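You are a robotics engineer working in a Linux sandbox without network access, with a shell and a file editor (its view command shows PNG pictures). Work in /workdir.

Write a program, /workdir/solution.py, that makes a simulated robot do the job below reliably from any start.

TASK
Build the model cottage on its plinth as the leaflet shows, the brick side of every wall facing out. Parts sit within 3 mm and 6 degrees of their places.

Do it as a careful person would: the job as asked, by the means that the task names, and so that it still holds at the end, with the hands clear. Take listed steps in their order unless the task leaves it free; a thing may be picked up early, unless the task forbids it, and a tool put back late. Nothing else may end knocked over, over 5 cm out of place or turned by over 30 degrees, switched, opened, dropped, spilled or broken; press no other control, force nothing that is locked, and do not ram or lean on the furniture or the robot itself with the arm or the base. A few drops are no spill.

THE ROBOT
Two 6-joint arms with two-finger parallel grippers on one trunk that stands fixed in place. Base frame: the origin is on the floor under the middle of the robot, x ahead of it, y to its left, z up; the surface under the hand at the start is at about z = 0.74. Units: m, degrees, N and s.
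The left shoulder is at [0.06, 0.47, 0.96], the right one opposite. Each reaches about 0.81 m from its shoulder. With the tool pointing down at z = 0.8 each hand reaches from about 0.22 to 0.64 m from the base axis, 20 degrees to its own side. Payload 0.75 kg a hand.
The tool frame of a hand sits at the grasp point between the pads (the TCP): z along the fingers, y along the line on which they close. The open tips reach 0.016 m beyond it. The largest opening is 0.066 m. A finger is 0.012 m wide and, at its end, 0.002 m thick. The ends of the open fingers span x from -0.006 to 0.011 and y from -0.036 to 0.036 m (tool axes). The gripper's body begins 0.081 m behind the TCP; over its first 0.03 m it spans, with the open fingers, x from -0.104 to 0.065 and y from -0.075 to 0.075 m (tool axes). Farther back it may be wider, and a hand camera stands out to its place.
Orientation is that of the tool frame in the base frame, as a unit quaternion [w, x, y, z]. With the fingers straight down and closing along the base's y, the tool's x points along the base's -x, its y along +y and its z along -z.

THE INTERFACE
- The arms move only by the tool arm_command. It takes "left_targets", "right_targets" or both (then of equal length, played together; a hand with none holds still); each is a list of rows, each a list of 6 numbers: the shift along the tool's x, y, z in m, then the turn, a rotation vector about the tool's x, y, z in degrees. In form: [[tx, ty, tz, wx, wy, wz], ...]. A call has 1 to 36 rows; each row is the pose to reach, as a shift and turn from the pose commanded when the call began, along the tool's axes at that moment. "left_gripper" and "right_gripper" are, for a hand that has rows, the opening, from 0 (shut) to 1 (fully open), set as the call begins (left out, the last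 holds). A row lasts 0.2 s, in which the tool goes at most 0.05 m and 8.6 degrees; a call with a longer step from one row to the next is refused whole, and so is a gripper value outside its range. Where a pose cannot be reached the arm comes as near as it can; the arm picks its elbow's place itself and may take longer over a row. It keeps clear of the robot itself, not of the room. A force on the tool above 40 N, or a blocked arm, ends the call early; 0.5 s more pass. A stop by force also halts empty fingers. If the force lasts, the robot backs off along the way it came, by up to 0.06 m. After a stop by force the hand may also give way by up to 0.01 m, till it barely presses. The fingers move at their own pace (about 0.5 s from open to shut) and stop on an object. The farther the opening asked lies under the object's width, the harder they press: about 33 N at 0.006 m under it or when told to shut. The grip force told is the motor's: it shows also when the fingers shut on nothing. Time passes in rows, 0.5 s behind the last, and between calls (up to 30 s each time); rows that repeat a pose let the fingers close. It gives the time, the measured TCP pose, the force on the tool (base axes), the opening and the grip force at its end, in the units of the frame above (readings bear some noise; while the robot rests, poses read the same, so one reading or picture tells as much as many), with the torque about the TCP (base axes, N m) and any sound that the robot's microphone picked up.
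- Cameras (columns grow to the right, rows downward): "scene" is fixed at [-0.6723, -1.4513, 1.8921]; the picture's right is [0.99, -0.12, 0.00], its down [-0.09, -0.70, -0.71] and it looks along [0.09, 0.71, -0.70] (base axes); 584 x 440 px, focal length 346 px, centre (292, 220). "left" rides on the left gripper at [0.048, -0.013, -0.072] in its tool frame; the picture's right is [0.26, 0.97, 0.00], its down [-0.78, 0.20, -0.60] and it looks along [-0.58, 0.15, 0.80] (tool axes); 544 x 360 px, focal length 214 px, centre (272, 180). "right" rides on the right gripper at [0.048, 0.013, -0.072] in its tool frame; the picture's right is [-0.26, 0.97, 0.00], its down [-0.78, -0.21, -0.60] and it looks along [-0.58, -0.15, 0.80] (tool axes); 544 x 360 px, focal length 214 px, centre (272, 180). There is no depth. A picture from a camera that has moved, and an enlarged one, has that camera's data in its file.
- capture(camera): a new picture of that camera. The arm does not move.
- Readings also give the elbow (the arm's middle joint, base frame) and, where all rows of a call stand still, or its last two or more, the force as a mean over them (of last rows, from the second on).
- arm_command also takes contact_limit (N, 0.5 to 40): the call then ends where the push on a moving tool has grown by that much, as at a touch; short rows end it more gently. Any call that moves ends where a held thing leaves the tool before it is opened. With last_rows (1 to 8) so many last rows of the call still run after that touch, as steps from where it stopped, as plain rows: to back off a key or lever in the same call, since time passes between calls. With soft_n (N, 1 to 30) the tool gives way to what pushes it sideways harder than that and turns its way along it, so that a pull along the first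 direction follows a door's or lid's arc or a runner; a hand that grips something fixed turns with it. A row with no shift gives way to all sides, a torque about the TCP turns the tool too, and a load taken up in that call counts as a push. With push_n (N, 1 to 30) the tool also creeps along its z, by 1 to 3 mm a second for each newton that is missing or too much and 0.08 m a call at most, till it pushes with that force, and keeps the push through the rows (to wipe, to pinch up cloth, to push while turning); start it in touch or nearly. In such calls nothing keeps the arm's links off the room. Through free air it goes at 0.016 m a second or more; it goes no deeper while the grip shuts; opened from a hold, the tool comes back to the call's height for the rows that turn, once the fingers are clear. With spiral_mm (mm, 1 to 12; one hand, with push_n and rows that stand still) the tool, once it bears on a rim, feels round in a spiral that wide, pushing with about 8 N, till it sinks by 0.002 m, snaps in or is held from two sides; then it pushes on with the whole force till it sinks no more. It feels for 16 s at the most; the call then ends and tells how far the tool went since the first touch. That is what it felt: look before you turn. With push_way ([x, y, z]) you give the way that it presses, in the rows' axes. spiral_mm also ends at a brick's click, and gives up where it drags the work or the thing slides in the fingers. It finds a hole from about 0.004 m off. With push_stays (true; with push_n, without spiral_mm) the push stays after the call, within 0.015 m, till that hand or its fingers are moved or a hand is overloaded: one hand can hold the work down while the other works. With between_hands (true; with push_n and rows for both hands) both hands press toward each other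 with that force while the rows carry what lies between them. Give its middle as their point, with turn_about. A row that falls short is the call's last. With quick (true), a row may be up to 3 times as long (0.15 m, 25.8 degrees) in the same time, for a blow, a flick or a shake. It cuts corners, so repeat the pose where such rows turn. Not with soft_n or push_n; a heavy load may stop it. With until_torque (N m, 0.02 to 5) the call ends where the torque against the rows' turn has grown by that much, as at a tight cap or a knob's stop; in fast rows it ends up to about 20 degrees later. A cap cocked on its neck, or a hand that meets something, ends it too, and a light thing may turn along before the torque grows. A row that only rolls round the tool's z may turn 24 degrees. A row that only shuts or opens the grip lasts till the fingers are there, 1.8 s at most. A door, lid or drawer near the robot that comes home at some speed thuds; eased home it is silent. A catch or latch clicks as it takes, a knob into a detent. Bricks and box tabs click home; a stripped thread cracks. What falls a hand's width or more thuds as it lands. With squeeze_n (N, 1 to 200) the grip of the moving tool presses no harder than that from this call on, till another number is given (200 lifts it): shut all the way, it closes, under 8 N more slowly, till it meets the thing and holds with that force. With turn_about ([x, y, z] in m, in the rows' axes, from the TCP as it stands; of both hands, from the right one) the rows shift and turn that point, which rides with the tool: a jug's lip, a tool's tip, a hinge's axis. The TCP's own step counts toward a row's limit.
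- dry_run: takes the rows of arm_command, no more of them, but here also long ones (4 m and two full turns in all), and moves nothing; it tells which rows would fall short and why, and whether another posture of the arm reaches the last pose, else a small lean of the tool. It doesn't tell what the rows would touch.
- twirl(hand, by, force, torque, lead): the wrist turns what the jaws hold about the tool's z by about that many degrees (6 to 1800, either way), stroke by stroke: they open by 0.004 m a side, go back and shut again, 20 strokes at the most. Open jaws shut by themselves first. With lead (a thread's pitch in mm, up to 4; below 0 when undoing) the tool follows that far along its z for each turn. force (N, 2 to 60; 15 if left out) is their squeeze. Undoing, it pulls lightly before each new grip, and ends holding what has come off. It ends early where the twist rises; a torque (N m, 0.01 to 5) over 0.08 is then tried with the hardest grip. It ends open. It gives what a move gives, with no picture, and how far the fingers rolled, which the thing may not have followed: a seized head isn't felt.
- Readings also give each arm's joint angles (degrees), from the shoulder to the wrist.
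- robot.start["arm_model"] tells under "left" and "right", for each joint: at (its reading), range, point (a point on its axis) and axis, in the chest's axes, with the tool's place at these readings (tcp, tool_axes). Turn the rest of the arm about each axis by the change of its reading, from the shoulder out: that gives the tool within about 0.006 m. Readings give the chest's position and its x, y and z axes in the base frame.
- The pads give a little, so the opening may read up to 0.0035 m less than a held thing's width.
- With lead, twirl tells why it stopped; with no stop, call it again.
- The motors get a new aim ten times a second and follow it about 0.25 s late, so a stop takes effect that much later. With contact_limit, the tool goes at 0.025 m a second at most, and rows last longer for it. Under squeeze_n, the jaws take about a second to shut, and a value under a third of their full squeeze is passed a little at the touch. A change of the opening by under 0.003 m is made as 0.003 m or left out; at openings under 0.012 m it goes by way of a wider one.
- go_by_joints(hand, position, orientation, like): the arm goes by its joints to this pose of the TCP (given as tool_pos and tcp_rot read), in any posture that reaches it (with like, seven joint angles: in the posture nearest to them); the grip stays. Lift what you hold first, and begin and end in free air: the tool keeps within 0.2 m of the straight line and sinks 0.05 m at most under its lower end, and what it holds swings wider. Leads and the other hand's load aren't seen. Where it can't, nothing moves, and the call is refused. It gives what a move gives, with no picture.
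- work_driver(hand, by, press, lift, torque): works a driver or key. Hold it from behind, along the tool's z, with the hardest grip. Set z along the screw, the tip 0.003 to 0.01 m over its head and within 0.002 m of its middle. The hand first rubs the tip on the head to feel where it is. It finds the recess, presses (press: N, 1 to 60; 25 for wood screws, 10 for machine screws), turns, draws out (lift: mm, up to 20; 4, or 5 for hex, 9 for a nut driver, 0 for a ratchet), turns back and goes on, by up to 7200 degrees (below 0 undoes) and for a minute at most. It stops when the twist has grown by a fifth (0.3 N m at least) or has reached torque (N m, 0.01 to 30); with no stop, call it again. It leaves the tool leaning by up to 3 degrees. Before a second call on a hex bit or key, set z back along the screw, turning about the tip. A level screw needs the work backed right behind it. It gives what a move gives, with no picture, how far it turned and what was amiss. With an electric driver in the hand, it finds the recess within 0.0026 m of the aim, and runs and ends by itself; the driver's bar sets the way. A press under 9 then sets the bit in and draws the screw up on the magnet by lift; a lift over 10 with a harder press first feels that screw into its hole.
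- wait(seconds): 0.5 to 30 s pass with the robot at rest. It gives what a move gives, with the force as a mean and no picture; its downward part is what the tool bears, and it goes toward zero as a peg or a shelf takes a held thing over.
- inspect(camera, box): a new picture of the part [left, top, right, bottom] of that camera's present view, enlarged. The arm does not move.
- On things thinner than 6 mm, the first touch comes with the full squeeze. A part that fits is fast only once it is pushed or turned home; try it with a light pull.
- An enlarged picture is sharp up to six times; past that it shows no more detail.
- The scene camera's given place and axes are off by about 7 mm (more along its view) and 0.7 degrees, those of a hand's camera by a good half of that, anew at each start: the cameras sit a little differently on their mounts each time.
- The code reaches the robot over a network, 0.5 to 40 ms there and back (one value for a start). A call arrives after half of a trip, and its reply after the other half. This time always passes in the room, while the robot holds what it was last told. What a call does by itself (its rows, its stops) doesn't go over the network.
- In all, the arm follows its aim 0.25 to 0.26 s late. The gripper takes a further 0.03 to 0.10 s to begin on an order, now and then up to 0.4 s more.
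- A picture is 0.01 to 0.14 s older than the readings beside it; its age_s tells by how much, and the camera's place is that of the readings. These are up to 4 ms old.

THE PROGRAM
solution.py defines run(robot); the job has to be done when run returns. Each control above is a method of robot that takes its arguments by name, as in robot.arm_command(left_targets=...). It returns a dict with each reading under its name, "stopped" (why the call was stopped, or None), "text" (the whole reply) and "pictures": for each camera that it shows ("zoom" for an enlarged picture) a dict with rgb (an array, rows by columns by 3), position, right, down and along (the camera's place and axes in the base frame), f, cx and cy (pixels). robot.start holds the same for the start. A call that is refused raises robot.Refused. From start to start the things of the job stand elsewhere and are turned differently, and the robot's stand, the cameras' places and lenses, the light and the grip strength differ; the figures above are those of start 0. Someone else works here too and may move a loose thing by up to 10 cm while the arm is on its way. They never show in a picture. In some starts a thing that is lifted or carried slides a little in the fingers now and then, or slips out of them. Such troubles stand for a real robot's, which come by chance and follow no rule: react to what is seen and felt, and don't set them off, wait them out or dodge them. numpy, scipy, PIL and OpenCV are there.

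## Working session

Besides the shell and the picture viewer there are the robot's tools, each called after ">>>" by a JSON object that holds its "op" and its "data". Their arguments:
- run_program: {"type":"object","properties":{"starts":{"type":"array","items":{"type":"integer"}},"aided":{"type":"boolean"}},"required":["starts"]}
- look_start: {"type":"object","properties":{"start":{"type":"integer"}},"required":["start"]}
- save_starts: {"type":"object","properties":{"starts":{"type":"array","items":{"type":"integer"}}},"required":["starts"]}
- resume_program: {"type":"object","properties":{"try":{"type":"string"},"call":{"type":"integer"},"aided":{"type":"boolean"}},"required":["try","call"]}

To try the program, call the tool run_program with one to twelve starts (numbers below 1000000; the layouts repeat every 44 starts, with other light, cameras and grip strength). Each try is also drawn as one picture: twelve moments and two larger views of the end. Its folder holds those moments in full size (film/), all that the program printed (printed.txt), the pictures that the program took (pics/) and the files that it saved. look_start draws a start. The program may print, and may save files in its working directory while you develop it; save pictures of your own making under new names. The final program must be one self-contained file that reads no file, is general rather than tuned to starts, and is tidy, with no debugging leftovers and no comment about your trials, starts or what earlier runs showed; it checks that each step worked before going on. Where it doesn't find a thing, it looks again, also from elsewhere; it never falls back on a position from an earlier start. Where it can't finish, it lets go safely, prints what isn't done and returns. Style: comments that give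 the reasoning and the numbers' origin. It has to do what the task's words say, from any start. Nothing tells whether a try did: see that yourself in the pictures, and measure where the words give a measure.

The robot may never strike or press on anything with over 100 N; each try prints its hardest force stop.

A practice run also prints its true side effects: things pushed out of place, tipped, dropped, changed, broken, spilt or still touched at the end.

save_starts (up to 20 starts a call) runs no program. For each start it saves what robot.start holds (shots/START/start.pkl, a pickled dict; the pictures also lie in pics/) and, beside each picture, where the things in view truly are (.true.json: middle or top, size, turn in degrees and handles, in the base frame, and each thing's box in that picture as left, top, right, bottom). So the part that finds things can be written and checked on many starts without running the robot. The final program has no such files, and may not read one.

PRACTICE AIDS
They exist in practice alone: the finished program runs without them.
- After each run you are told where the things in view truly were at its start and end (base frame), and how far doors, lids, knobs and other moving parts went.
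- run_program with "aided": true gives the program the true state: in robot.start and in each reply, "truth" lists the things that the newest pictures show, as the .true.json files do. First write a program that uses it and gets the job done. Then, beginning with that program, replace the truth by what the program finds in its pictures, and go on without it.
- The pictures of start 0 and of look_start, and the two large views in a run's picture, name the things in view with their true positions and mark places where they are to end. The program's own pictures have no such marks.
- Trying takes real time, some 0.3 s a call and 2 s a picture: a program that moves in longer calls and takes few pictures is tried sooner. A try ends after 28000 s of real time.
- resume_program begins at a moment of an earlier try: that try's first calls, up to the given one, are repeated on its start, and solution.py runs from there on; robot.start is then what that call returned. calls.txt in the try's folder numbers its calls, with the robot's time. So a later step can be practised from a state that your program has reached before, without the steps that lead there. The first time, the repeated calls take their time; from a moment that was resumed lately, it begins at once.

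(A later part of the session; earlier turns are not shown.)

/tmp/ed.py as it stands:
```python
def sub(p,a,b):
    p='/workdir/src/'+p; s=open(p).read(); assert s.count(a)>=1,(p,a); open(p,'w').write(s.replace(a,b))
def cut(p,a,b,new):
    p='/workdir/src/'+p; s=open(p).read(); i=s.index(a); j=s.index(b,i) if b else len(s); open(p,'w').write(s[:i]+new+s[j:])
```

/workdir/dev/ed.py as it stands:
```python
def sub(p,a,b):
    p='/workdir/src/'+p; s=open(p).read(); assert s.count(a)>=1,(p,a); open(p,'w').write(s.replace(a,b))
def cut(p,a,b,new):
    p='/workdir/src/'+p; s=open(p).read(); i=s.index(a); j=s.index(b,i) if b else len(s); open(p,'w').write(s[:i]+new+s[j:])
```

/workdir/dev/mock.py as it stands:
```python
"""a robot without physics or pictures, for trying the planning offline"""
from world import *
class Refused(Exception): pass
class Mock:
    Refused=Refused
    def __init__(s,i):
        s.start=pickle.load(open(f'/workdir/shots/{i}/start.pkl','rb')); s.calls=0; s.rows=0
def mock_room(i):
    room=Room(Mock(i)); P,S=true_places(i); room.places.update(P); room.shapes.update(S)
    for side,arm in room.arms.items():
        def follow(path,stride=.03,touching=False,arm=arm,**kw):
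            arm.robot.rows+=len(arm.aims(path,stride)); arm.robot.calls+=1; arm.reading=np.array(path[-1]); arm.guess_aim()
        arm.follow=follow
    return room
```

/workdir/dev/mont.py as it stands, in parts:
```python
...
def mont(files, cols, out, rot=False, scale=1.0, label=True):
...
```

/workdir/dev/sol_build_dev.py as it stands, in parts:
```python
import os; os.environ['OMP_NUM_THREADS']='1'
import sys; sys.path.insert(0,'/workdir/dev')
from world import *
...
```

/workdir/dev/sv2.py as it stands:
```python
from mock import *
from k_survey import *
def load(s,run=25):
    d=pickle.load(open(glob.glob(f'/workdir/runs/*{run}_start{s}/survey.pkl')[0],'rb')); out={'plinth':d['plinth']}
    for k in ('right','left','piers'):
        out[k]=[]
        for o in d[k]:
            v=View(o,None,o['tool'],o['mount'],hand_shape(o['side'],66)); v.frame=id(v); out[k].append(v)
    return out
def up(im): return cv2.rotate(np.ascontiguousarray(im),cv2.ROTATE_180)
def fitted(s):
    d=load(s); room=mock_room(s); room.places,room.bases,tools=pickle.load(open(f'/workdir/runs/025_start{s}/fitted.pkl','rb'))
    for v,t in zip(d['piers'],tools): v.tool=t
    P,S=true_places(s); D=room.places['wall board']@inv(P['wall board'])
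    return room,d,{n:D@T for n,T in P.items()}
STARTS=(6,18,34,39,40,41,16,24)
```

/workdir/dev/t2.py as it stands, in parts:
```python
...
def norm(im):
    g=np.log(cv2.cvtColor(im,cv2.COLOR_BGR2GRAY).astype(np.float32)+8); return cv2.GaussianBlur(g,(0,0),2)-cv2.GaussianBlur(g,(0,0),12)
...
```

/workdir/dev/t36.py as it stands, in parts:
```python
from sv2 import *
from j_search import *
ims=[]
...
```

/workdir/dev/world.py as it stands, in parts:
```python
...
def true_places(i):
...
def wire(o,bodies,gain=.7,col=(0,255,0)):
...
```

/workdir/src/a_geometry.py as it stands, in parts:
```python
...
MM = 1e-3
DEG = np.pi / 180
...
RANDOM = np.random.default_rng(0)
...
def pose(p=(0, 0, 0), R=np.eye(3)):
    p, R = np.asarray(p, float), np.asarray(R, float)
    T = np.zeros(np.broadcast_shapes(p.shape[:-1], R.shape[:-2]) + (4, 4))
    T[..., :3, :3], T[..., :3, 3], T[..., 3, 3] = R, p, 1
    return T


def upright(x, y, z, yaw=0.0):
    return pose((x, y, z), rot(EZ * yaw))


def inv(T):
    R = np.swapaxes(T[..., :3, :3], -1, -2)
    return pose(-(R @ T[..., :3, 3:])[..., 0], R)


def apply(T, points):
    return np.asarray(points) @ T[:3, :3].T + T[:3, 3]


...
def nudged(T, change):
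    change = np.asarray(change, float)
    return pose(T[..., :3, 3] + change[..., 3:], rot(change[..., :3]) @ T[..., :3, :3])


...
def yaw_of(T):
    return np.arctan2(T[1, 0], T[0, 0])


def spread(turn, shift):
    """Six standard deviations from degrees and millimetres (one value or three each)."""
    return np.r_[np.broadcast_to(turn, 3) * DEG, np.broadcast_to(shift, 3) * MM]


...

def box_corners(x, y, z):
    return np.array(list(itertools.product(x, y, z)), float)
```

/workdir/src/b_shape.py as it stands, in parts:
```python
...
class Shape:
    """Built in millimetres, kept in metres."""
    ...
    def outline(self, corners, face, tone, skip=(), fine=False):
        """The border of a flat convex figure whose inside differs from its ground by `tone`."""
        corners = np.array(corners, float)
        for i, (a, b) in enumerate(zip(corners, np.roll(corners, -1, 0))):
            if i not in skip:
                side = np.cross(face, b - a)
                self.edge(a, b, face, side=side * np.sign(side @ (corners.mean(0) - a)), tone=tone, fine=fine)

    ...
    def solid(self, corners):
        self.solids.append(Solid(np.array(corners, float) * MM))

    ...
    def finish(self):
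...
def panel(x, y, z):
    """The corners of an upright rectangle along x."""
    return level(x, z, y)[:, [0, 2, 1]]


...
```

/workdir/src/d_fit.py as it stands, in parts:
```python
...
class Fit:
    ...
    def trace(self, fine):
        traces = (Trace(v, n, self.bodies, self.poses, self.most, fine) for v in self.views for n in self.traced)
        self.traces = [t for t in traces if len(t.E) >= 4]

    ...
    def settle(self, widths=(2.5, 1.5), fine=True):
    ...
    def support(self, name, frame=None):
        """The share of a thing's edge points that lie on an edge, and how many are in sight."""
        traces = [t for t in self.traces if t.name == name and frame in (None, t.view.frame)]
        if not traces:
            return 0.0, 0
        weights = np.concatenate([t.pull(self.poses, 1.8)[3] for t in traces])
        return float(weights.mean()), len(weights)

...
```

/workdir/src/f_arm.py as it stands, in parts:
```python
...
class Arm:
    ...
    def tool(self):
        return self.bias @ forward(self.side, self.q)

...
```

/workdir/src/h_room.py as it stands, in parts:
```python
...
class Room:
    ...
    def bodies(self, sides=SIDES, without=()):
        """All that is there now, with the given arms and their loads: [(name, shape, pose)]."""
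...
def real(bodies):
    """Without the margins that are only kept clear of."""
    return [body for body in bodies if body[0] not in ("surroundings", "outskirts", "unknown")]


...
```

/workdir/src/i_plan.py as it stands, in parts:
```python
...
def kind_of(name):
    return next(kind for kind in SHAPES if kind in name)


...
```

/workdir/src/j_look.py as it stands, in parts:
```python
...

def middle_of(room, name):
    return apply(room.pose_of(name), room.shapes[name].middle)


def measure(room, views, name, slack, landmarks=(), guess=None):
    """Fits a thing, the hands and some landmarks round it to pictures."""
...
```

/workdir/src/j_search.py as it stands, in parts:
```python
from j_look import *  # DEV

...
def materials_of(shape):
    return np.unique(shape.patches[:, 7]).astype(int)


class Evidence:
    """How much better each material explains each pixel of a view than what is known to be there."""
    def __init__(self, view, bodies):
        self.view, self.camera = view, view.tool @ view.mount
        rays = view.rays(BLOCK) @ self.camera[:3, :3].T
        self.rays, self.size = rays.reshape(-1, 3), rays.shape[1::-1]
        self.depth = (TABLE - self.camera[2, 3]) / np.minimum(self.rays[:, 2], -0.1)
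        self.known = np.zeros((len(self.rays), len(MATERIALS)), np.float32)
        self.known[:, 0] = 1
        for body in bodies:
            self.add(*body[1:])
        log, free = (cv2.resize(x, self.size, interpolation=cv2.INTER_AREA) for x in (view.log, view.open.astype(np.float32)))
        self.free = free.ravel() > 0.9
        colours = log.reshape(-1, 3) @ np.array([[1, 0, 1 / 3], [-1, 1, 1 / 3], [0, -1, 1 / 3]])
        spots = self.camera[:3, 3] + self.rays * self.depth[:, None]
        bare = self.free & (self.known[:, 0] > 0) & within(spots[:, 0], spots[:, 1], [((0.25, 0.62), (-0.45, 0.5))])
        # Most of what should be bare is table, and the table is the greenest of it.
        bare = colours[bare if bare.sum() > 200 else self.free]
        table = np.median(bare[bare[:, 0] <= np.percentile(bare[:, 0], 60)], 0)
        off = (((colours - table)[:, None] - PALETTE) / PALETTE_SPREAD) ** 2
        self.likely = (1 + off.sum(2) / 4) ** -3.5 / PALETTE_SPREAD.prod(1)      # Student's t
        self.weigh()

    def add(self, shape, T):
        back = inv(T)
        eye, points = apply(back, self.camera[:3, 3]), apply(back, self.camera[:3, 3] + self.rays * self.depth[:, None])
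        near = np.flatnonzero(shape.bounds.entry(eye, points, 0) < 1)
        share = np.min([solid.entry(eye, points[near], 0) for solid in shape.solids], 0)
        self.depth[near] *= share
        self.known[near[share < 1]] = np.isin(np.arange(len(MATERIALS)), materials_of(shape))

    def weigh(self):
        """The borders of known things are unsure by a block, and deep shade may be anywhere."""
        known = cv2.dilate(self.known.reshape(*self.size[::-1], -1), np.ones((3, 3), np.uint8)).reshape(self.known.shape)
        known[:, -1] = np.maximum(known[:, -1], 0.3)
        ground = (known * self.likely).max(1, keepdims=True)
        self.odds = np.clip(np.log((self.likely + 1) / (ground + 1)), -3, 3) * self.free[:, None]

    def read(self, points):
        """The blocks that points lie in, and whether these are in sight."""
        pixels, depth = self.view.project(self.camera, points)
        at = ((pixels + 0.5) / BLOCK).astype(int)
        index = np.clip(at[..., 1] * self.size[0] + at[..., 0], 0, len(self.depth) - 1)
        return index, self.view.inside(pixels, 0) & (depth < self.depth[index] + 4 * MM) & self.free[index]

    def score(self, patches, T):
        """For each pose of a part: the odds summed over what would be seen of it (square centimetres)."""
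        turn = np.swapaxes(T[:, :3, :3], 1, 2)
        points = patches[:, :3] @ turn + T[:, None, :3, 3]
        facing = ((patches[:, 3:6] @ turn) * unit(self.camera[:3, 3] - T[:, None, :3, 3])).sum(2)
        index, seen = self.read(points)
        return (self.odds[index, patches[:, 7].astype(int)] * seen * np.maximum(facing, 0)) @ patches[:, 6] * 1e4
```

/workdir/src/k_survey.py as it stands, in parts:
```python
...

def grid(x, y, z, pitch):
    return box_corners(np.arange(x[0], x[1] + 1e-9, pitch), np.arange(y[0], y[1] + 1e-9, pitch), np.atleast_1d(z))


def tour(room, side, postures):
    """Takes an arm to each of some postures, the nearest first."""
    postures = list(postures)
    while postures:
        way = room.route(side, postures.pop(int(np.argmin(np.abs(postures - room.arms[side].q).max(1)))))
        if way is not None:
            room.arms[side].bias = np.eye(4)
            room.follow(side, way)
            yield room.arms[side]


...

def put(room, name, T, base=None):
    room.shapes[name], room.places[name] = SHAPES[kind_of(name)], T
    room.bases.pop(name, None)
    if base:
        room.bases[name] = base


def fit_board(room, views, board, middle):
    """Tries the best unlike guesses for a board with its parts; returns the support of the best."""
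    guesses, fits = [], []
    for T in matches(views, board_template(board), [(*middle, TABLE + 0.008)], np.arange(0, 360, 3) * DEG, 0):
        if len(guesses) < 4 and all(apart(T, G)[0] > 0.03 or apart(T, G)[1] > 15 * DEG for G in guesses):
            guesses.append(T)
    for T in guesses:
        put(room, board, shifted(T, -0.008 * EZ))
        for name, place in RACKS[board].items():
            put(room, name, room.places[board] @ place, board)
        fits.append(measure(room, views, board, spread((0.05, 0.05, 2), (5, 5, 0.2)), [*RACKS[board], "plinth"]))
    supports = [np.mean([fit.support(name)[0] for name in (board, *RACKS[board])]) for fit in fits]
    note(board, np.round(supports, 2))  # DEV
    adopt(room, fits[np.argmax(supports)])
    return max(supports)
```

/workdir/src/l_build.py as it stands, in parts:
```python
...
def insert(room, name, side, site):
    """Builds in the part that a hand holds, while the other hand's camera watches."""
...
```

View /tmp/m.png

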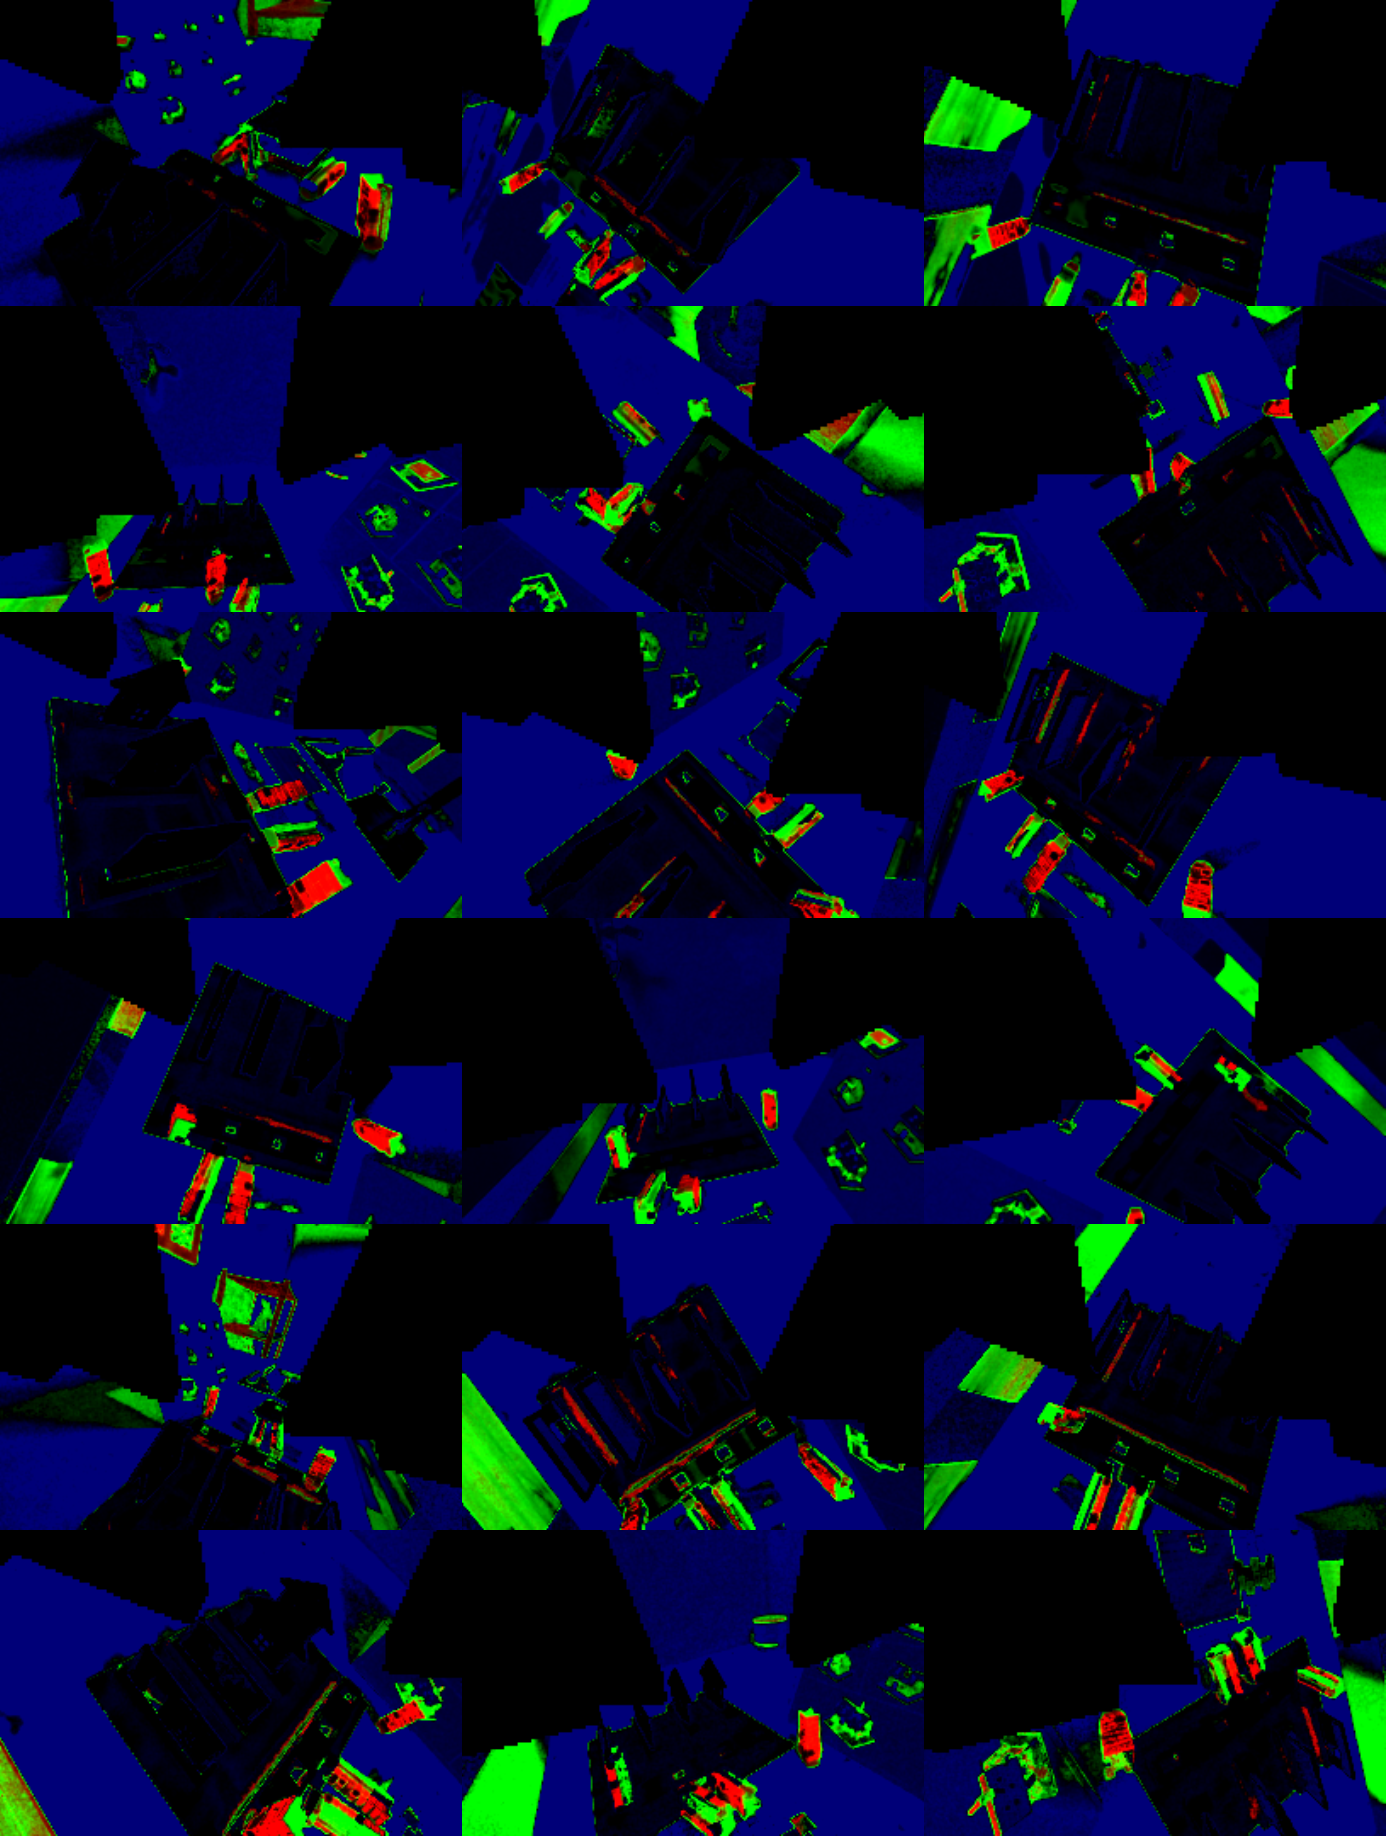

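```bash
cd /workdir; python - <<'E'
import sys; sys.path.insert(0,'/workdir/dev')
from ed import *
cut('k_survey.py','def grid(','def tour','')
cut('k_survey.py','def put(','def fit_board','')
sub('a_geometry.py','''def box_corners(x, y, z):
    return np.array(list(itertools.product(x, y, z)), float)
''','''def box_corners(x, y, z):
    return np.array(list(itertools.product(x, y, z)), float)


def grid(x, y, z, pitch):
    """Points that fill a rectangle, at one or more heights."""
    steps = [np.arange(low, high + 1e-9, pitch) for low, high in (x, y)]
    return np.stack(np.meshgrid(*steps, z), -1).reshape(-1, 3)
''')
sub('j_look.py','def middle_of(','''def put(room, name, T, base=None):
    room.shapes[name], room.places[name] = SHAPES[kind_of(name)], T
    room.bases.pop(name, None)
    if base:
        room.bases[name] = base


def middle_of(''')
sub('k_survey.py','from j_look import','from j_search import')
E
cat >> src/j_search.py <<'E'


def lookalikes(shape):
    """The turns about its middle that leave a part's bulk as it is; the first is none."""
    size = np.ptp(shape.corners, axis=0)
    turns = [R for R in Rotation.create_group("O").as_matrix().round() if np.allclose(np.abs(R @ size), size, rtol=0.15)]
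    turns.sort(key=lambda R: -np.trace(R))
    return pose(shape.middle - np.array(turns) @ shape.middle, turns)


def colour_score(evidence, shape, T):
    patches = shape.patches[::max(1, len(shape.patches) // 100)].copy()
    patches[:, 6] *= shape.patches[:, 6].sum() / patches[:, 6].sum()
    return sum(e.score(patches, T) for e in evidence)


def climb(evidence, shape, T, steps):
    """Improves each of some poses by trial and error, with steps that shrink; none sinks into the table."""
    centre, twins = pose(shape.middle), lookalikes(shape)
    for step in steps:
        tries = T[:, None] @ twins[RANDOM.integers(len(twins), size=(len(T), 12)) * (RANDOM.random((len(T), 12)) < 0.3)]
        change = RANDOM.normal(size=(len(T), 12, 6)) * spread(20, 7) * step * RANDOM.random((len(T), 12, 1))
        tries = np.concatenate([T[:, None], nudged(tries @ centre, change) @ inv(centre)], 1)
        lowest = (tries[..., 2, :3] @ shape.corners.T).min(-1) + tries[..., 2, 3]
        tries[..., 2, 3] += np.maximum(TABLE - lowest, 0)
        scores = colour_score(evidence, shape, tries.reshape(-1, 4, 4)).reshape(len(T), -1)
        T = tries[np.arange(len(T)), scores.argmax(1)]
    return T, scores.max(1)


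def unlike(shape, T, scores, gap, count):
    """The best of some poses whose corners lie more than `gap` from those of any better one."""
    corners, chosen = shape.bounds.corners @ np.swapaxes(T[:, :3, :3], 1, 2) + T[:, None, :3, 3], []
    distance = np.full(len(T), np.inf)
    while len(chosen) < count and distance.max() > gap:
        chosen.append(np.where(distance > gap, scores, -np.inf).argmax())
        distance = np.minimum(distance, np.linalg.norm(corners[:, :, None] - corners[chosen[-1]], axis=3).min(2).mean(1))
    return T[chosen], scores[chosen]


def proposals(evidence, shape, area):
    """Poses in an area where the colours speak for a part, best first, and their scores."""
    spots, odds = grid(*area, TABLE + np.arange(0.005, 0.12, 0.008), 0.007), 0
    for e in evidence:
        index, seen = e.read(spots)
        odds = odds + e.odds[:, materials_of(shape)].max(1)[index] * seen
    spots = spots[np.argsort(-odds)[RANDOM.integers(700, size=6000)]]
    T = pose(spots, Rotation.from_quat(RANDOM.normal(size=(6000, 4))).as_matrix()) @ pose(-shape.middle)
    scores = colour_score(evidence, shape, T)
    for gap, count, steps in ((0.012, 200, (1.5, 1.5, 1, 1)), (0.01, 50, (1, 1, 0.7, 0.7, 0.5, 0.5)),
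                              (0.008, 10, np.geomspace(0.6, 0.15, 15))):
        T, scores = climb(evidence, shape, unlike(shape, T, scores, gap, count)[0], steps)
    return unlike(shape, T, scores, 0.008, 4)
E
cd dev; cat > t37.py <<'E'
from sv2 import *
from j_search import *
sh=SHAPES['pier']; print(len(sh.patches),len(lookalikes(sh)))
def err(T,P):
    c=apply(T,sh.middle); n=min((n for n in P if 'pier' in n),key=lambda n:np.linalg.norm(apply(P[n],sh.middle)-c))
    return n[-1],round(np.linalg.norm(apply(P[n],sh.middle)-c)/MM),round(np.arccos(T[2,2])/DEG),round(np.arccos(P[n][2,2])/DEG),round(yaw_of(T)/DEG),round(yaw_of(P[n])/DEG)
for s in map(int,sys.argv[1:]):
    room,d,P=fitted(s); t=time.time(); views=d['piers']
    ev=[Evidence(v,real(room.bodies(()))) for v in views]; wb=room.places['wall board'][:3,3]
    print(s)
    for k in range(5):
        T,sc=proposals(ev,sh,((wb[0]-.22,wb[0]+.26),(wb[1]-.28,wb[1]+.15)))
        name=f'pier {k+1}'; alts=T[0]@lookalikes(sh); out=[]
        put(room,name,T[0]); cs=colour_score(ev,sh,alts)
        for i in np.argsort(-cs)[:4]:
            f=measure(room,views,name,spread(3,2),guess=alts[i]); out.append((f.support(name)[0],f.support(name)[1],cs[i],colour_score(ev,sh,f.poses[name][None])[0],i,f))
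        best=max(out,key=lambda o:o[0]); put(room,name,best[-1].poses[name])
        print('  ',sc.round(),err(room.places[name],P),' '.join(f'{o[4]}:{o[0]:.2f}/{o[2]:.0f}/{o[3]:.0f}' for o in out),best[1])
        for e in ev: e.add(sh,room.places[name]); e.weigh()
    print(round(time.time()-t))
E
export OMP_NUM_THREADS=1; (python t37.py 6 18 34 39 > /tmp/a.txt 2>&1 &); python t37.py 40 41 16 24; sleep 5; cat /tmp/a.txt
```

```text
196 8
40
196 8
6
Traceback (most recent call last):
  File "/workdir/dev/t37.py", line 12, in <module>
    T,sc=proposals(ev,sh,((wb[0]-.22,wb[0]+.26),(wb[1]-.28,wb[1]+.15)))
         ~~~~~~~~~^^^^^^^^^^^^^^^^^^^^^^^^^^^^^^^^^^^^^^^^^^^^^^^^^^^^^
  File "/workdir/src/j_search.py", line 123, in proposals
    T, scores = climb(evidence, shape, unlike(shape, T, scores, gap, count)[0], steps)
                ~~~~~^^^^^^^^^^^^^^^^^^^^^^^^^^^^^^^^^^^^^^^^^^^^^^^^^^^^^^^^^^^^^^^^^
  File "/workdir/src/j_search.py", line 94, in climb
    tries = np.concatenate([T[:, None], nudged(tries @ centre, change) @ inv(centre)], 1)
                                        ~~~~~~^^^^^^^^^^^^^^^^^^^^^^^^
  File "/workdir/src/a_geometry.py", line 72, in nudged
    return pose(T[..., :3, 3] + change[..., 3:], rot(change[..., :3]) @ T[..., :3, :3])
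                                                 ~~~^^^^^^^^^^^^^^^^^
  File "/workdir/src/a_geometry.py", line 39, in rot
    return Rotation.from_rotvec(vector).as_matrix()
           ~~~~~~~~~~~~~~~~~~~~^^^^^^^^
  File "scipy/spatial/transform/_rotation.pyx", line 1280, in scipy.spatial.transform._rotation.Rotation.from_rotvec
ValueError: Expected `rot_vec` to have shape (3,) or (N, 3), got (200, 12, 3)Traceback (most recent call last):
  File "/workdir/dev/t37.py", line 12, in <module>
    T,sc=proposals(ev,sh,((wb[0]-.22,wb[0]+.26),(wb[1]-.28,wb[1]+.15)))
         ~~~~~~~~~^^^^^^^^^^^^^^^^^^^^^^^^^^^^^^^^^^^^^^^^^^^^^^^^^^^^^
  File "/workdir/src/j_search.py", line 123, in proposals
    T, scores = climb(evidence, shape, unlike(shape, T, scores, gap, count)[0], steps)
                ~~~~~^^^^^^^^^^^^^^^^^^^^^^^^^^^^^^^^^^^^^^^^^^^^^^^^^^^^^^^^^^^^^^^^^
  File "/workdir/src/j_search.py", line 94, in climb
    tries = np.concatenate([T[:, None], nudged(tries @ centre, change) @ inv(centre)], 1)
                                        ~~~~~~^^^^^^^^^^^^^^^^^^^^^^^^
  File "/workdir/src/a_geometry.py", line 72, in nudged
    return pose(T[..., :3, 3] + change[..., 3:], rot(change[..., :3]) @ T[..., :3, :3])
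                                                 ~~~^^^^^^^^^^^^^^^^^
  File "/workdir/src/a_geometry.py", line 39, in rot
    return Rotation.from_rotvec(vector).as_matrix()
           ~~~~~~~~~~~~~~~~~~~~^^^^^^^^
  File "scipy/spatial/transform/_rotation.pyx", line 1280, in scipy.spatial.transform._rotation.Rotation.from_rotvec
ValueError: Expected `rot_vec` to have shape (3,) or (N, 3), got (200, 12, 3)
```

```bash
cd /workdir/dev; python - <<'E'
from ed import *
sub('a_geometry.py','return Rotation.from_rotvec(vector).as_matrix()','return Rotation.from_rotvec(vector.reshape(-1, 3)).as_matrix().reshape(vector.shape + (3,))')
E
export OMP_NUM_THREADS=1; (python t37.py 6 18 34 39 > /tmp/a.txt 2>&1 &); python t37.py 40 41 16 24; sleep 5; cat /tmp/a.txt
```

```text
196 8
40
   [197. 186. 178. 148.] ('3', 3, 90, 90, -71, 63) 0:0.63/197/183 2:0.60/187/166 6:0.48/72/50 1:0.55/69/39 1123
   [175. 136. 133. 127.] ('1', 1, 90, 90, -145, -170) 0:0.73/175/160 6:0.55/113/94 1:0.58/75/92 5:0.51/71/91 768
   [137. 130. 126. 123.] ('4', 1, 89, 90, 102, -139) 0:0.68/137/133 6:0.58/89/86 1:0.61/73/76 5:0.60/66/77 523
   [135.  69.  65.  63.] ('2', 3, 0, 0, -89, -90) 0:0.64/135/115 6:0.56/74/54 2:0.62/49/34 1:0.52/43/49 968
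   [72. 69. 67. 64.] ('2', 317, 55, 0, -26, -90) 0:0.20/72/59 6:0.22/68/70 1:0.25/33/24 4:0.23/33/30 372
57
41
   [158. 144. 125. 118.] ('2', 4, 95, 94, 177, -93) 0:0.58/158/155 2:0.58/142/137 1:0.52/114/102 6:0.52/88/57 913
   [141. 126. 114. 111.] ('3', 1, 0, 0, -94, -93) 0:0.70/141/134 1:0.61/82/82 2:0.62/79/75 6:0.60/69/72 815
   [125. 120. 114. 111.] ('1', 261, 89, 0, 180, -93) 0:0.33/125/123 6:0.37/112/113 1:0.34/63/68 4:0.39/46/54 512
   [112. 111. 108.  94.] ('1', 2, 1, 0, -94, -93) 0:0.65/112/94 6:0.61/68/60 2:0.60/62/52 1:0.61/33/23 780
   [109.  92.] ('4', 2, 1, 0, -80, -80) 0:0.67/109/100 1:0.63/96/86 6:0.55/78/77 4:0.55/71/66 468
49
16
   [179. 166. 133. 131.] ('4', 2, 66, 65, -98, -96) 0:0.66/179/170 2:0.62/133/125 1:0.59/126/125 6:0.50/101/99 801
   [130. 129. 129. 126.] ('1', 247, 94, 0, -2, -90) 0:0.35/130/111 6:0.24/116/115 1:0.24/59/63 2:0.25/59/53 774
   [118.  95.  69.  68.] ('3', 8, 1, 0, -91, -90) 0:0.65/118/96 1:0.53/59/61 2:0.59/54/46 6:0.60/53/36 665
   [69. 66. 66. 64.] ('1', 256, 123, 0, -92, -90) 0:0.17/69/60 6:0.18/54/54 1:0.21/25/22 4:0.18/22/22 253
   [97. 66. 65. 65.] ('2', 1, 1, 0, -88, -90) 0:0.66/97/103 2:0.56/58/55 6:0.51/41/23 5:0.47/15/13 785
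55
24
   [171. 152. 142. 135.] ('4', 1, 90, 90, 145, -99) 0:0.70/171/162 6:0.59/115/90 2:0.64/69/69 1:0.62/66/77 741
   [154. 114. 113. 113.] ('3', 1, 0, 0, -90, -90) 0:0.71/154/146 6:0.62/86/84 2:0.64/71/61 1:0.58/64/82 987
   [141. 114. 113. 112.] ('2', 1, 0, 0, -89, -90) 0:0.71/141/132 6:0.65/69/56 2:0.67/57/43 1:0.58/57/65 901
   [114. 113. 112. 109.] ('1', 182, 84, 0, 175, -90) 0:0.29/114/104 6:0.30/108/106 2:0.32/60/61 3:0.30/59/62 912
   [81. 79. 78. 77.] ('1', 268, 93, 0, -37, -90) 0:0.28/81/55 6:0.27/68/43 1:0.28/32/35 4:0.27/16/17 727
59
196 8
6
   [151. 129. 122. 101.] ('1', 4, 1, 0, 134, 133) 0:0.59/151/138 1:0.45/108/100 2:0.49/104/106 6:0.48/87/79 867
   [134.  97.  97.  96.] ('4', 2, 67, 65, -18, -19) 0:0.57/134/123 6:0.52/80/82 2:0.50/53/65 5:0.48/45/57 849
   [98. 98. 97. 96.] ('1', 272, 79, 0, 168, 133) 0:0.19/98/95 6:0.19/87/85 1:0.20/45/43 4:0.20/35/31 372
   [97. 96. 94. 93.] ('1', 143, 96, 0, -25, 133) 0:0.26/97/90 6:0.28/92/88 1:0.23/48/38 4:0.27/44/44 595
   [105.  85.  83.  70.] ('2', 2, 91, 90, -9, -9) 0:0.60/105/99 6:0.49/67/80 1:0.53/46/37 4:0.50/25/25 847
56
18
   [179. 179. 166. 157.] ('3', 1, 59, 60, 179, 178) 0:0.61/179/179 1:0.61/161/159 6:0.53/110/112 4:0.52/93/88 975
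   [171. 160. 152. 150.] ('2', 1, 74, 73, -6, -6) 0:0.62/171/163 6:0.52/91/90 2:0.49/27/23 5:0.50/-1/-5 1120
   [158. 136. 125. 115.] ('4', 1, 0, 0, -59, -58) 0:0.65/158/144 1:0.59/123/113 2:0.57/97/91 6:0.59/91/103 591
   [138.  52.  51.  50.] ('1', 2, 0, 0, -89, -90) 0:0.70/138/128 6:0.63/88/80 2:0.67/77/70 3:0.61/36/26 753
   [52. 51. 50. 49.] ('1', 162, 80, 0, -179, -90) 0:0.37/52/45 6:0.36/43/40 1:0.29/33/36 4:0.29/31/27 453
50
34
   [182. 169. 159. 137.] ('4', 2, 0, 0, -20, -19) 0:0.69/182/171 2:0.62/119/122 6:0.61/107/103 1:0.62/105/95 928
   [162. 153. 137. 135.] ('3', 2, 74, 74, 2, 4) 0:0.66/162/149 6:0.56/102/91 2:0.56/54/65 5:0.53/35/52 1053
   [155. 137. 136. 136.] ('2', 1, 72, 71, 78, 81) 0:0.71/155/145 6:0.59/95/61 1:0.60/32/30 5:0.52/31/34 881
   [136. 136. 136. 135.] ('1', 193, 106, 0, 68, -89) 0:0.25/136/131 6:0.25/128/126 1:0.25/75/71 2:0.27/66/67 526
   [104. 103. 102. 102.] ('1', 260, 61, 0, -96, -89) 0:0.23/104/95 6:0.23/92/98 1:0.21/33/25 4:0.23/33/30 539
57
39
   [125. 125. 122. 122.] ('2', 197, 68, 0, -104, -90) 0:0.30/125/113 6:0.28/99/104 2:0.28/69/76 1:0.26/60/51 762
   [125. 123. 121. 109.] ('3', 2, 0, 0, 143, 143) 0:0.64/125/125 1:0.55/80/75 6:0.58/74/75 5:0.50/65/73 1023
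   [120. 108. 106. 105.] ('4', 1, 90, 90, 60, -95) 0:0.69/120/115 1:0.66/67/64 6:0.60/66/69 5:0.60/52/61 493
   [112. 107. 107. 105.] ('2', 2, 179, 0, 26, -90) 0:0.50/112/89 2:0.48/65/51 6:0.50/44/34 1:0.46/25/16 780
   [95. 88. 87. 85.] ('1', 1, 76, 75, 172, 172) 0:0.65/95/77 2:0.66/86/77 1:0.56/31/10 6:0.52/29/26 730
58
```

```bash
cd /workdir; ls runs/025_start24/ runs/025_start24/pics | head -30; grep -l leaflet runs/*/pics/*.json runs/*/*.json 2>/dev/null | head -3; grep -rn "leaflet" --include=*.json -h runs shots start0 2>/dev/null | head -2 | cut -c1-300; cd dev; python -c "
from sv2 import *
ims=[]
for s in (24,39,40):
    room,d,P=fitted(s); room.places['outskirts']=P['outskirts']
    vs=sorted(d['piers'],key=lambda v:-(v.tool@v.mount)[0,2])[:2]
    for v in vs:
        im=wire(dict(rgb=v.rgb,f=v.f,cx=v.centre[0]+.5,cy=v.centre[1]+.5,cam=v.tool@v.mount),[('o',OUTSKIRTS,P['outskirts'])]); ims.append(im)
mont(ims,2,'/tmp/m.png')"
```

```text
runs/025_start24/:
calls.txt
cp
film
film.png
fitted.pkl
log.txt
moves.txt
pics
printed.txt
solution.py
survey.pkl

runs/025_start24/pics:
000_left.json
000_left.png
000_right.json
000_right.png
000_scene.json
000_scene.png
006_zoom.json
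006_zoom.png
009_zoom.json
009_zoom.png
012_zoom.json
012_zoom.png
014_zoom.json
014_zoom.png
017_zoom.json
017_zoom.png
```

View /tmp/m.png

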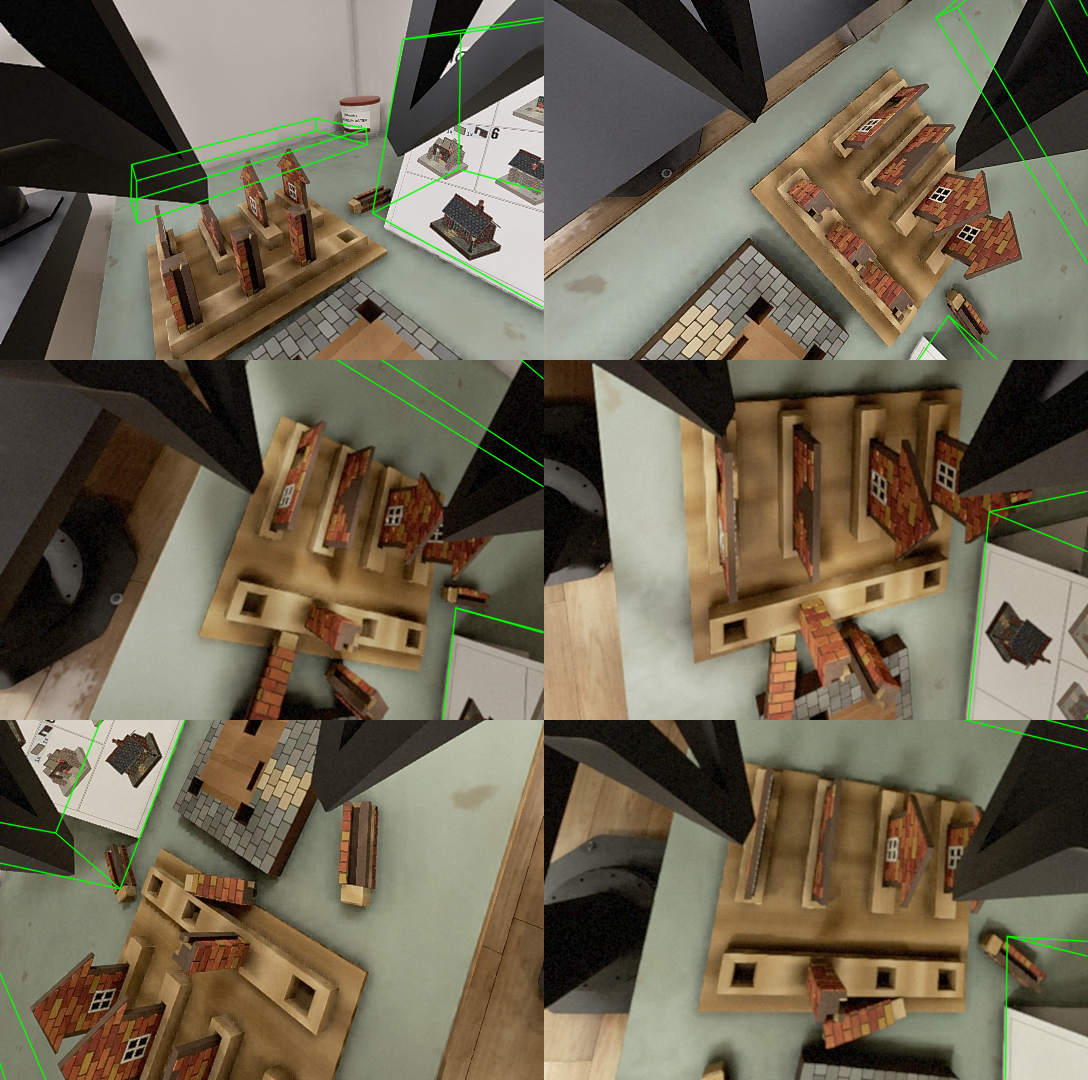

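```bash
cd /workdir/dev; cat > t38.py <<'E'
from sv2 import *
TR={6:(.808,-.083,-91),18:(.698,.002,-91),34:(.755,-.035,-90),41:(.7,.014,-91),16:(.753,-.026,-86),24:(.704,0,-86)}
def shape(W,tilt,thick=3):
    s=Shape(10); h=133/np.cos(tilt*DEG); R=rot(EX*-tilt*DEG)
    c=panel((-W/2,W/2),-thick/2,(-h,h))@R.T+[0,0,133]; s.outline(c,R@-EY,ANY); s.solid(np.r_[c,c+R@EY*thick]); return s.finish()
D=[]
for s in TR:
    room,d,P=fitted(s); P0,_=true_places(s); off=room.places['wall board']@inv(P0['wall board'])
    x,y,a=TR[s]; D.append((room,d['piers']+d['left']+d['right'],off@upright(x,y,TABLE,a*DEG)))
for W in (360,380,400,420,440):
    row=[]
    for tilt in (12,16,20,24,28):
        sh=shape(W,tilt); sup=[]
        for room,views,T in D:
            room.shapes['leaflet']=sh; room.places['leaflet']=T
            b=real(room.bodies(())); poses={n:T for n,_,T in b}; poses.update({v.frame:v.tool for v in views})
            f=Fit(views,poses,{'leaflet':(None,T,spread((.05,.05,.6),(3,3,.3)))},{n:x for n,x,_ in b},['leaflet'],250).settle((4,2.5,2)); sup.append(f.support('leaflet')[0])
        row.append(np.mean(sup))
    print(W,np.round(row,2))
E
OMP_NUM_THREADS=1 python t38.py
```

```text
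360 [0.22 0.23 0.22 0.22 0.25]
380 [0.23 0.23 0.23 0.23 0.27]
400 [0.22 0.22 0.24 0.24 0.29]
420 [0.23 0.24 0.24 0.24 0.31]
440 [0.21 0.23 0.24 0.25 0.29]
```

```bash
cd /workdir/dev; sed -i 's/for W in (360,380,400,420,440)/for W in (400,410,420,430)/; s/(12,16,20,24,28)/(28,30,32,34,36,38)/' t38.py; OMP_NUM_THREADS=1 python t38.py; cat >> t38.py <<'E'
ims=[]
for room,views,T in D[:3]:
    for v in sorted(views,key=lambda v:-(v.tool@v.mount)[0,2])[:2]:
        ims.append(wire(dict(rgb=v.rgb,f=v.f,cx=v.centre[0]+.5,cy=v.centre[1]+.5,cam=v.tool@v.mount),[('o',shape(420,30),T)]))
mont(ims,2,'/tmp/m.png')
E
sed -i 's/for W in (400,410,420,430)/for W in ()/' t38.py;  OMP_NUM_THREADS=1 python t38.py
```

```text
400 [0.29 0.31 0.35 0.57 0.5  0.3 ]
410 [0.3  0.34 0.36 0.58 0.54 0.32]
420 [0.31 0.35 0.36 0.61 0.52 0.33]
430 [0.29 0.35 0.36 0.6  0.5  0.3 ]
```

View /tmp/m.png

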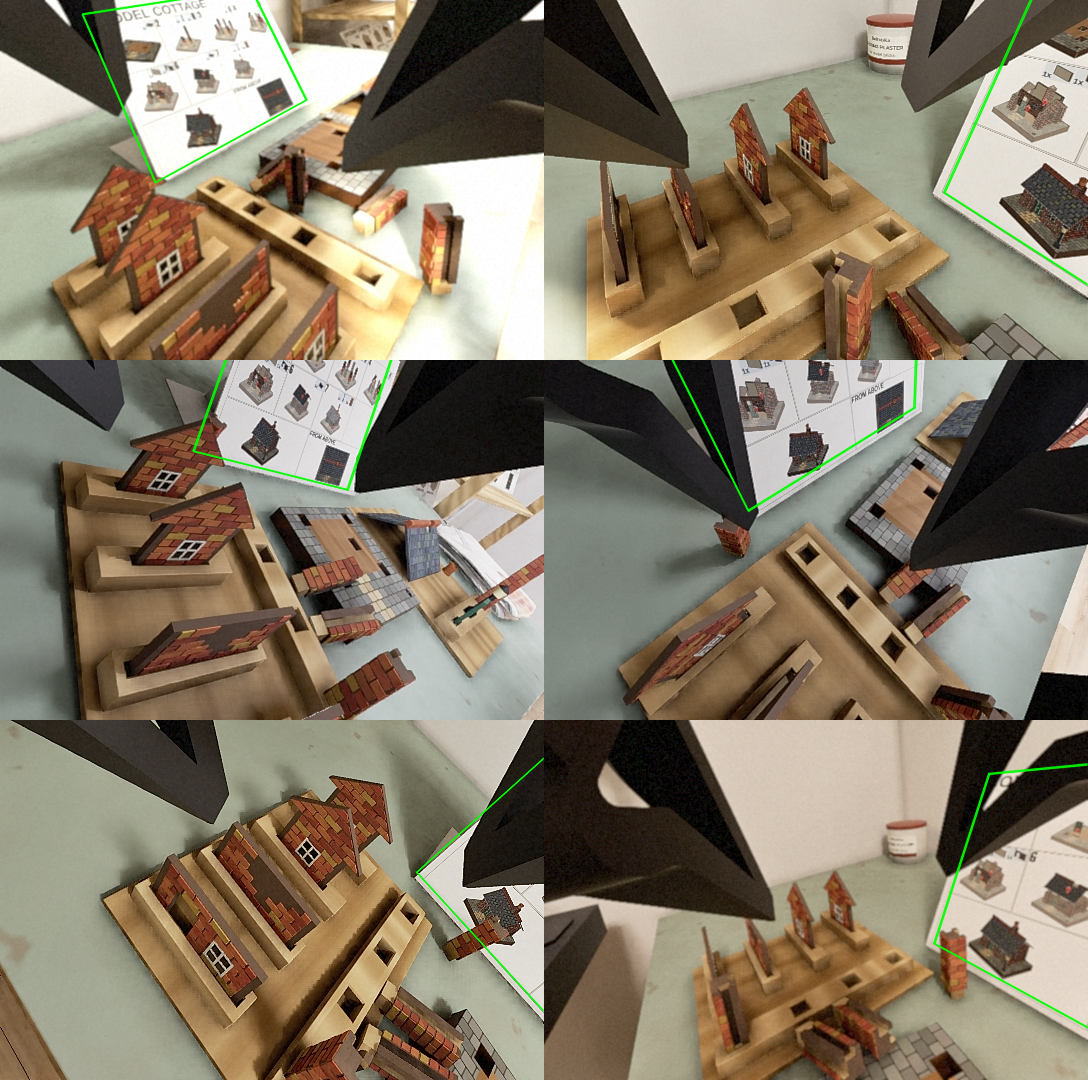

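```bash
cd /workdir/dev; sed -i 's/        table = np.median(bare/        self.table = table = np.median(bare/' ../src/j_search.py; cat > t39.py <<'E'
from sv2 import *
from j_search import *
for s in (6,18,39,16):
    room,d,P=fitted(s); b=real(room.bodies(()))
    for side in (-1,1):
        print(s,side,np.array([Evidence(v,b).table for v in d['piers']+d['left']+d['right'] if v.mount[1,3]*side>0]).T.round(2).tolist())
E
OMP_NUM_THREADS=1 python t39.py; cat ../runs/024_start13/log.txt | tail -3 | cut -c1-400
```

```text
6 -1 [[-0.01, -0.05, -0.05, -0.04, -0.01], [0.09, 0.15, 0.16, 0.16, 0.07], [5.52, 5.26, 5.19, 5.12, 5.57]]
6 1 [[-0.0, -0.02, -0.02, -0.04, -0.03, -0.02], [0.17, 0.18, 0.16, 0.18, 0.15, 0.14], [5.03, 4.9, 5.21, 4.95, 5.21, 5.26]]
18 -1 [[-0.08, -0.08, -0.08, -0.08, -0.08, -0.07], [0.08, 0.08, 0.07, 0.07, 0.07, 0.03], [4.74, 4.7, 4.71, 4.68, 4.77, 5.11]]
18 1 [[-0.08, -0.08, -0.08, -0.08, -0.08], [0.06, 0.04, 0.04, 0.04, 0.03], [4.65, 4.85, 4.73, 4.79, 5.09]]
39 -1 [[-0.02, -0.03, -0.03, -0.01, -0.03, -0.01], [0.12, 0.19, 0.18, 0.17, 0.21, 0.19], [5.12, 4.66, 4.74, 4.95, 4.46, 4.91]]
39 1 [[-0.04, -0.04, -0.04, -0.03, -0.03], [0.17, 0.16, 0.17, 0.17, 0.17], [4.8, 4.85, 4.84, 4.8, 4.79]]
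16 -1 [[-0.06, -0.08, -0.07, -0.07, -0.09, -0.06], [0.07, 0.1, 0.07, 0.08, 0.09, 0.06], [5.13, 4.77, 4.98, 4.98, 4.93, 5.27]]
16 1 [[-0.08, -0.08, -0.09, -0.08, -0.07], [0.08, 0.05, 0.08, 0.06, 0.04], [5.06, 5.29, 4.9, 4.98, 5.35]]
[ 293   23]   fit12 pier 2 [('l', 0.52, 132)] {'pier 3': 0.51, 'wall bo': 0.55} moved [ 0.91 -0.54 -0.08  0.08  0.76 -2.5 ]
[ 296   23] close pier 2 [ 0.01 -0.15  0.09  0.59  0.07 -1.33] [ 1.4 -1.   1.7]
[ 303   23] REPLY 114 ['stopped in row 9 (left hand): the held thing left the tool; the commanded pose is now the measured one']
```

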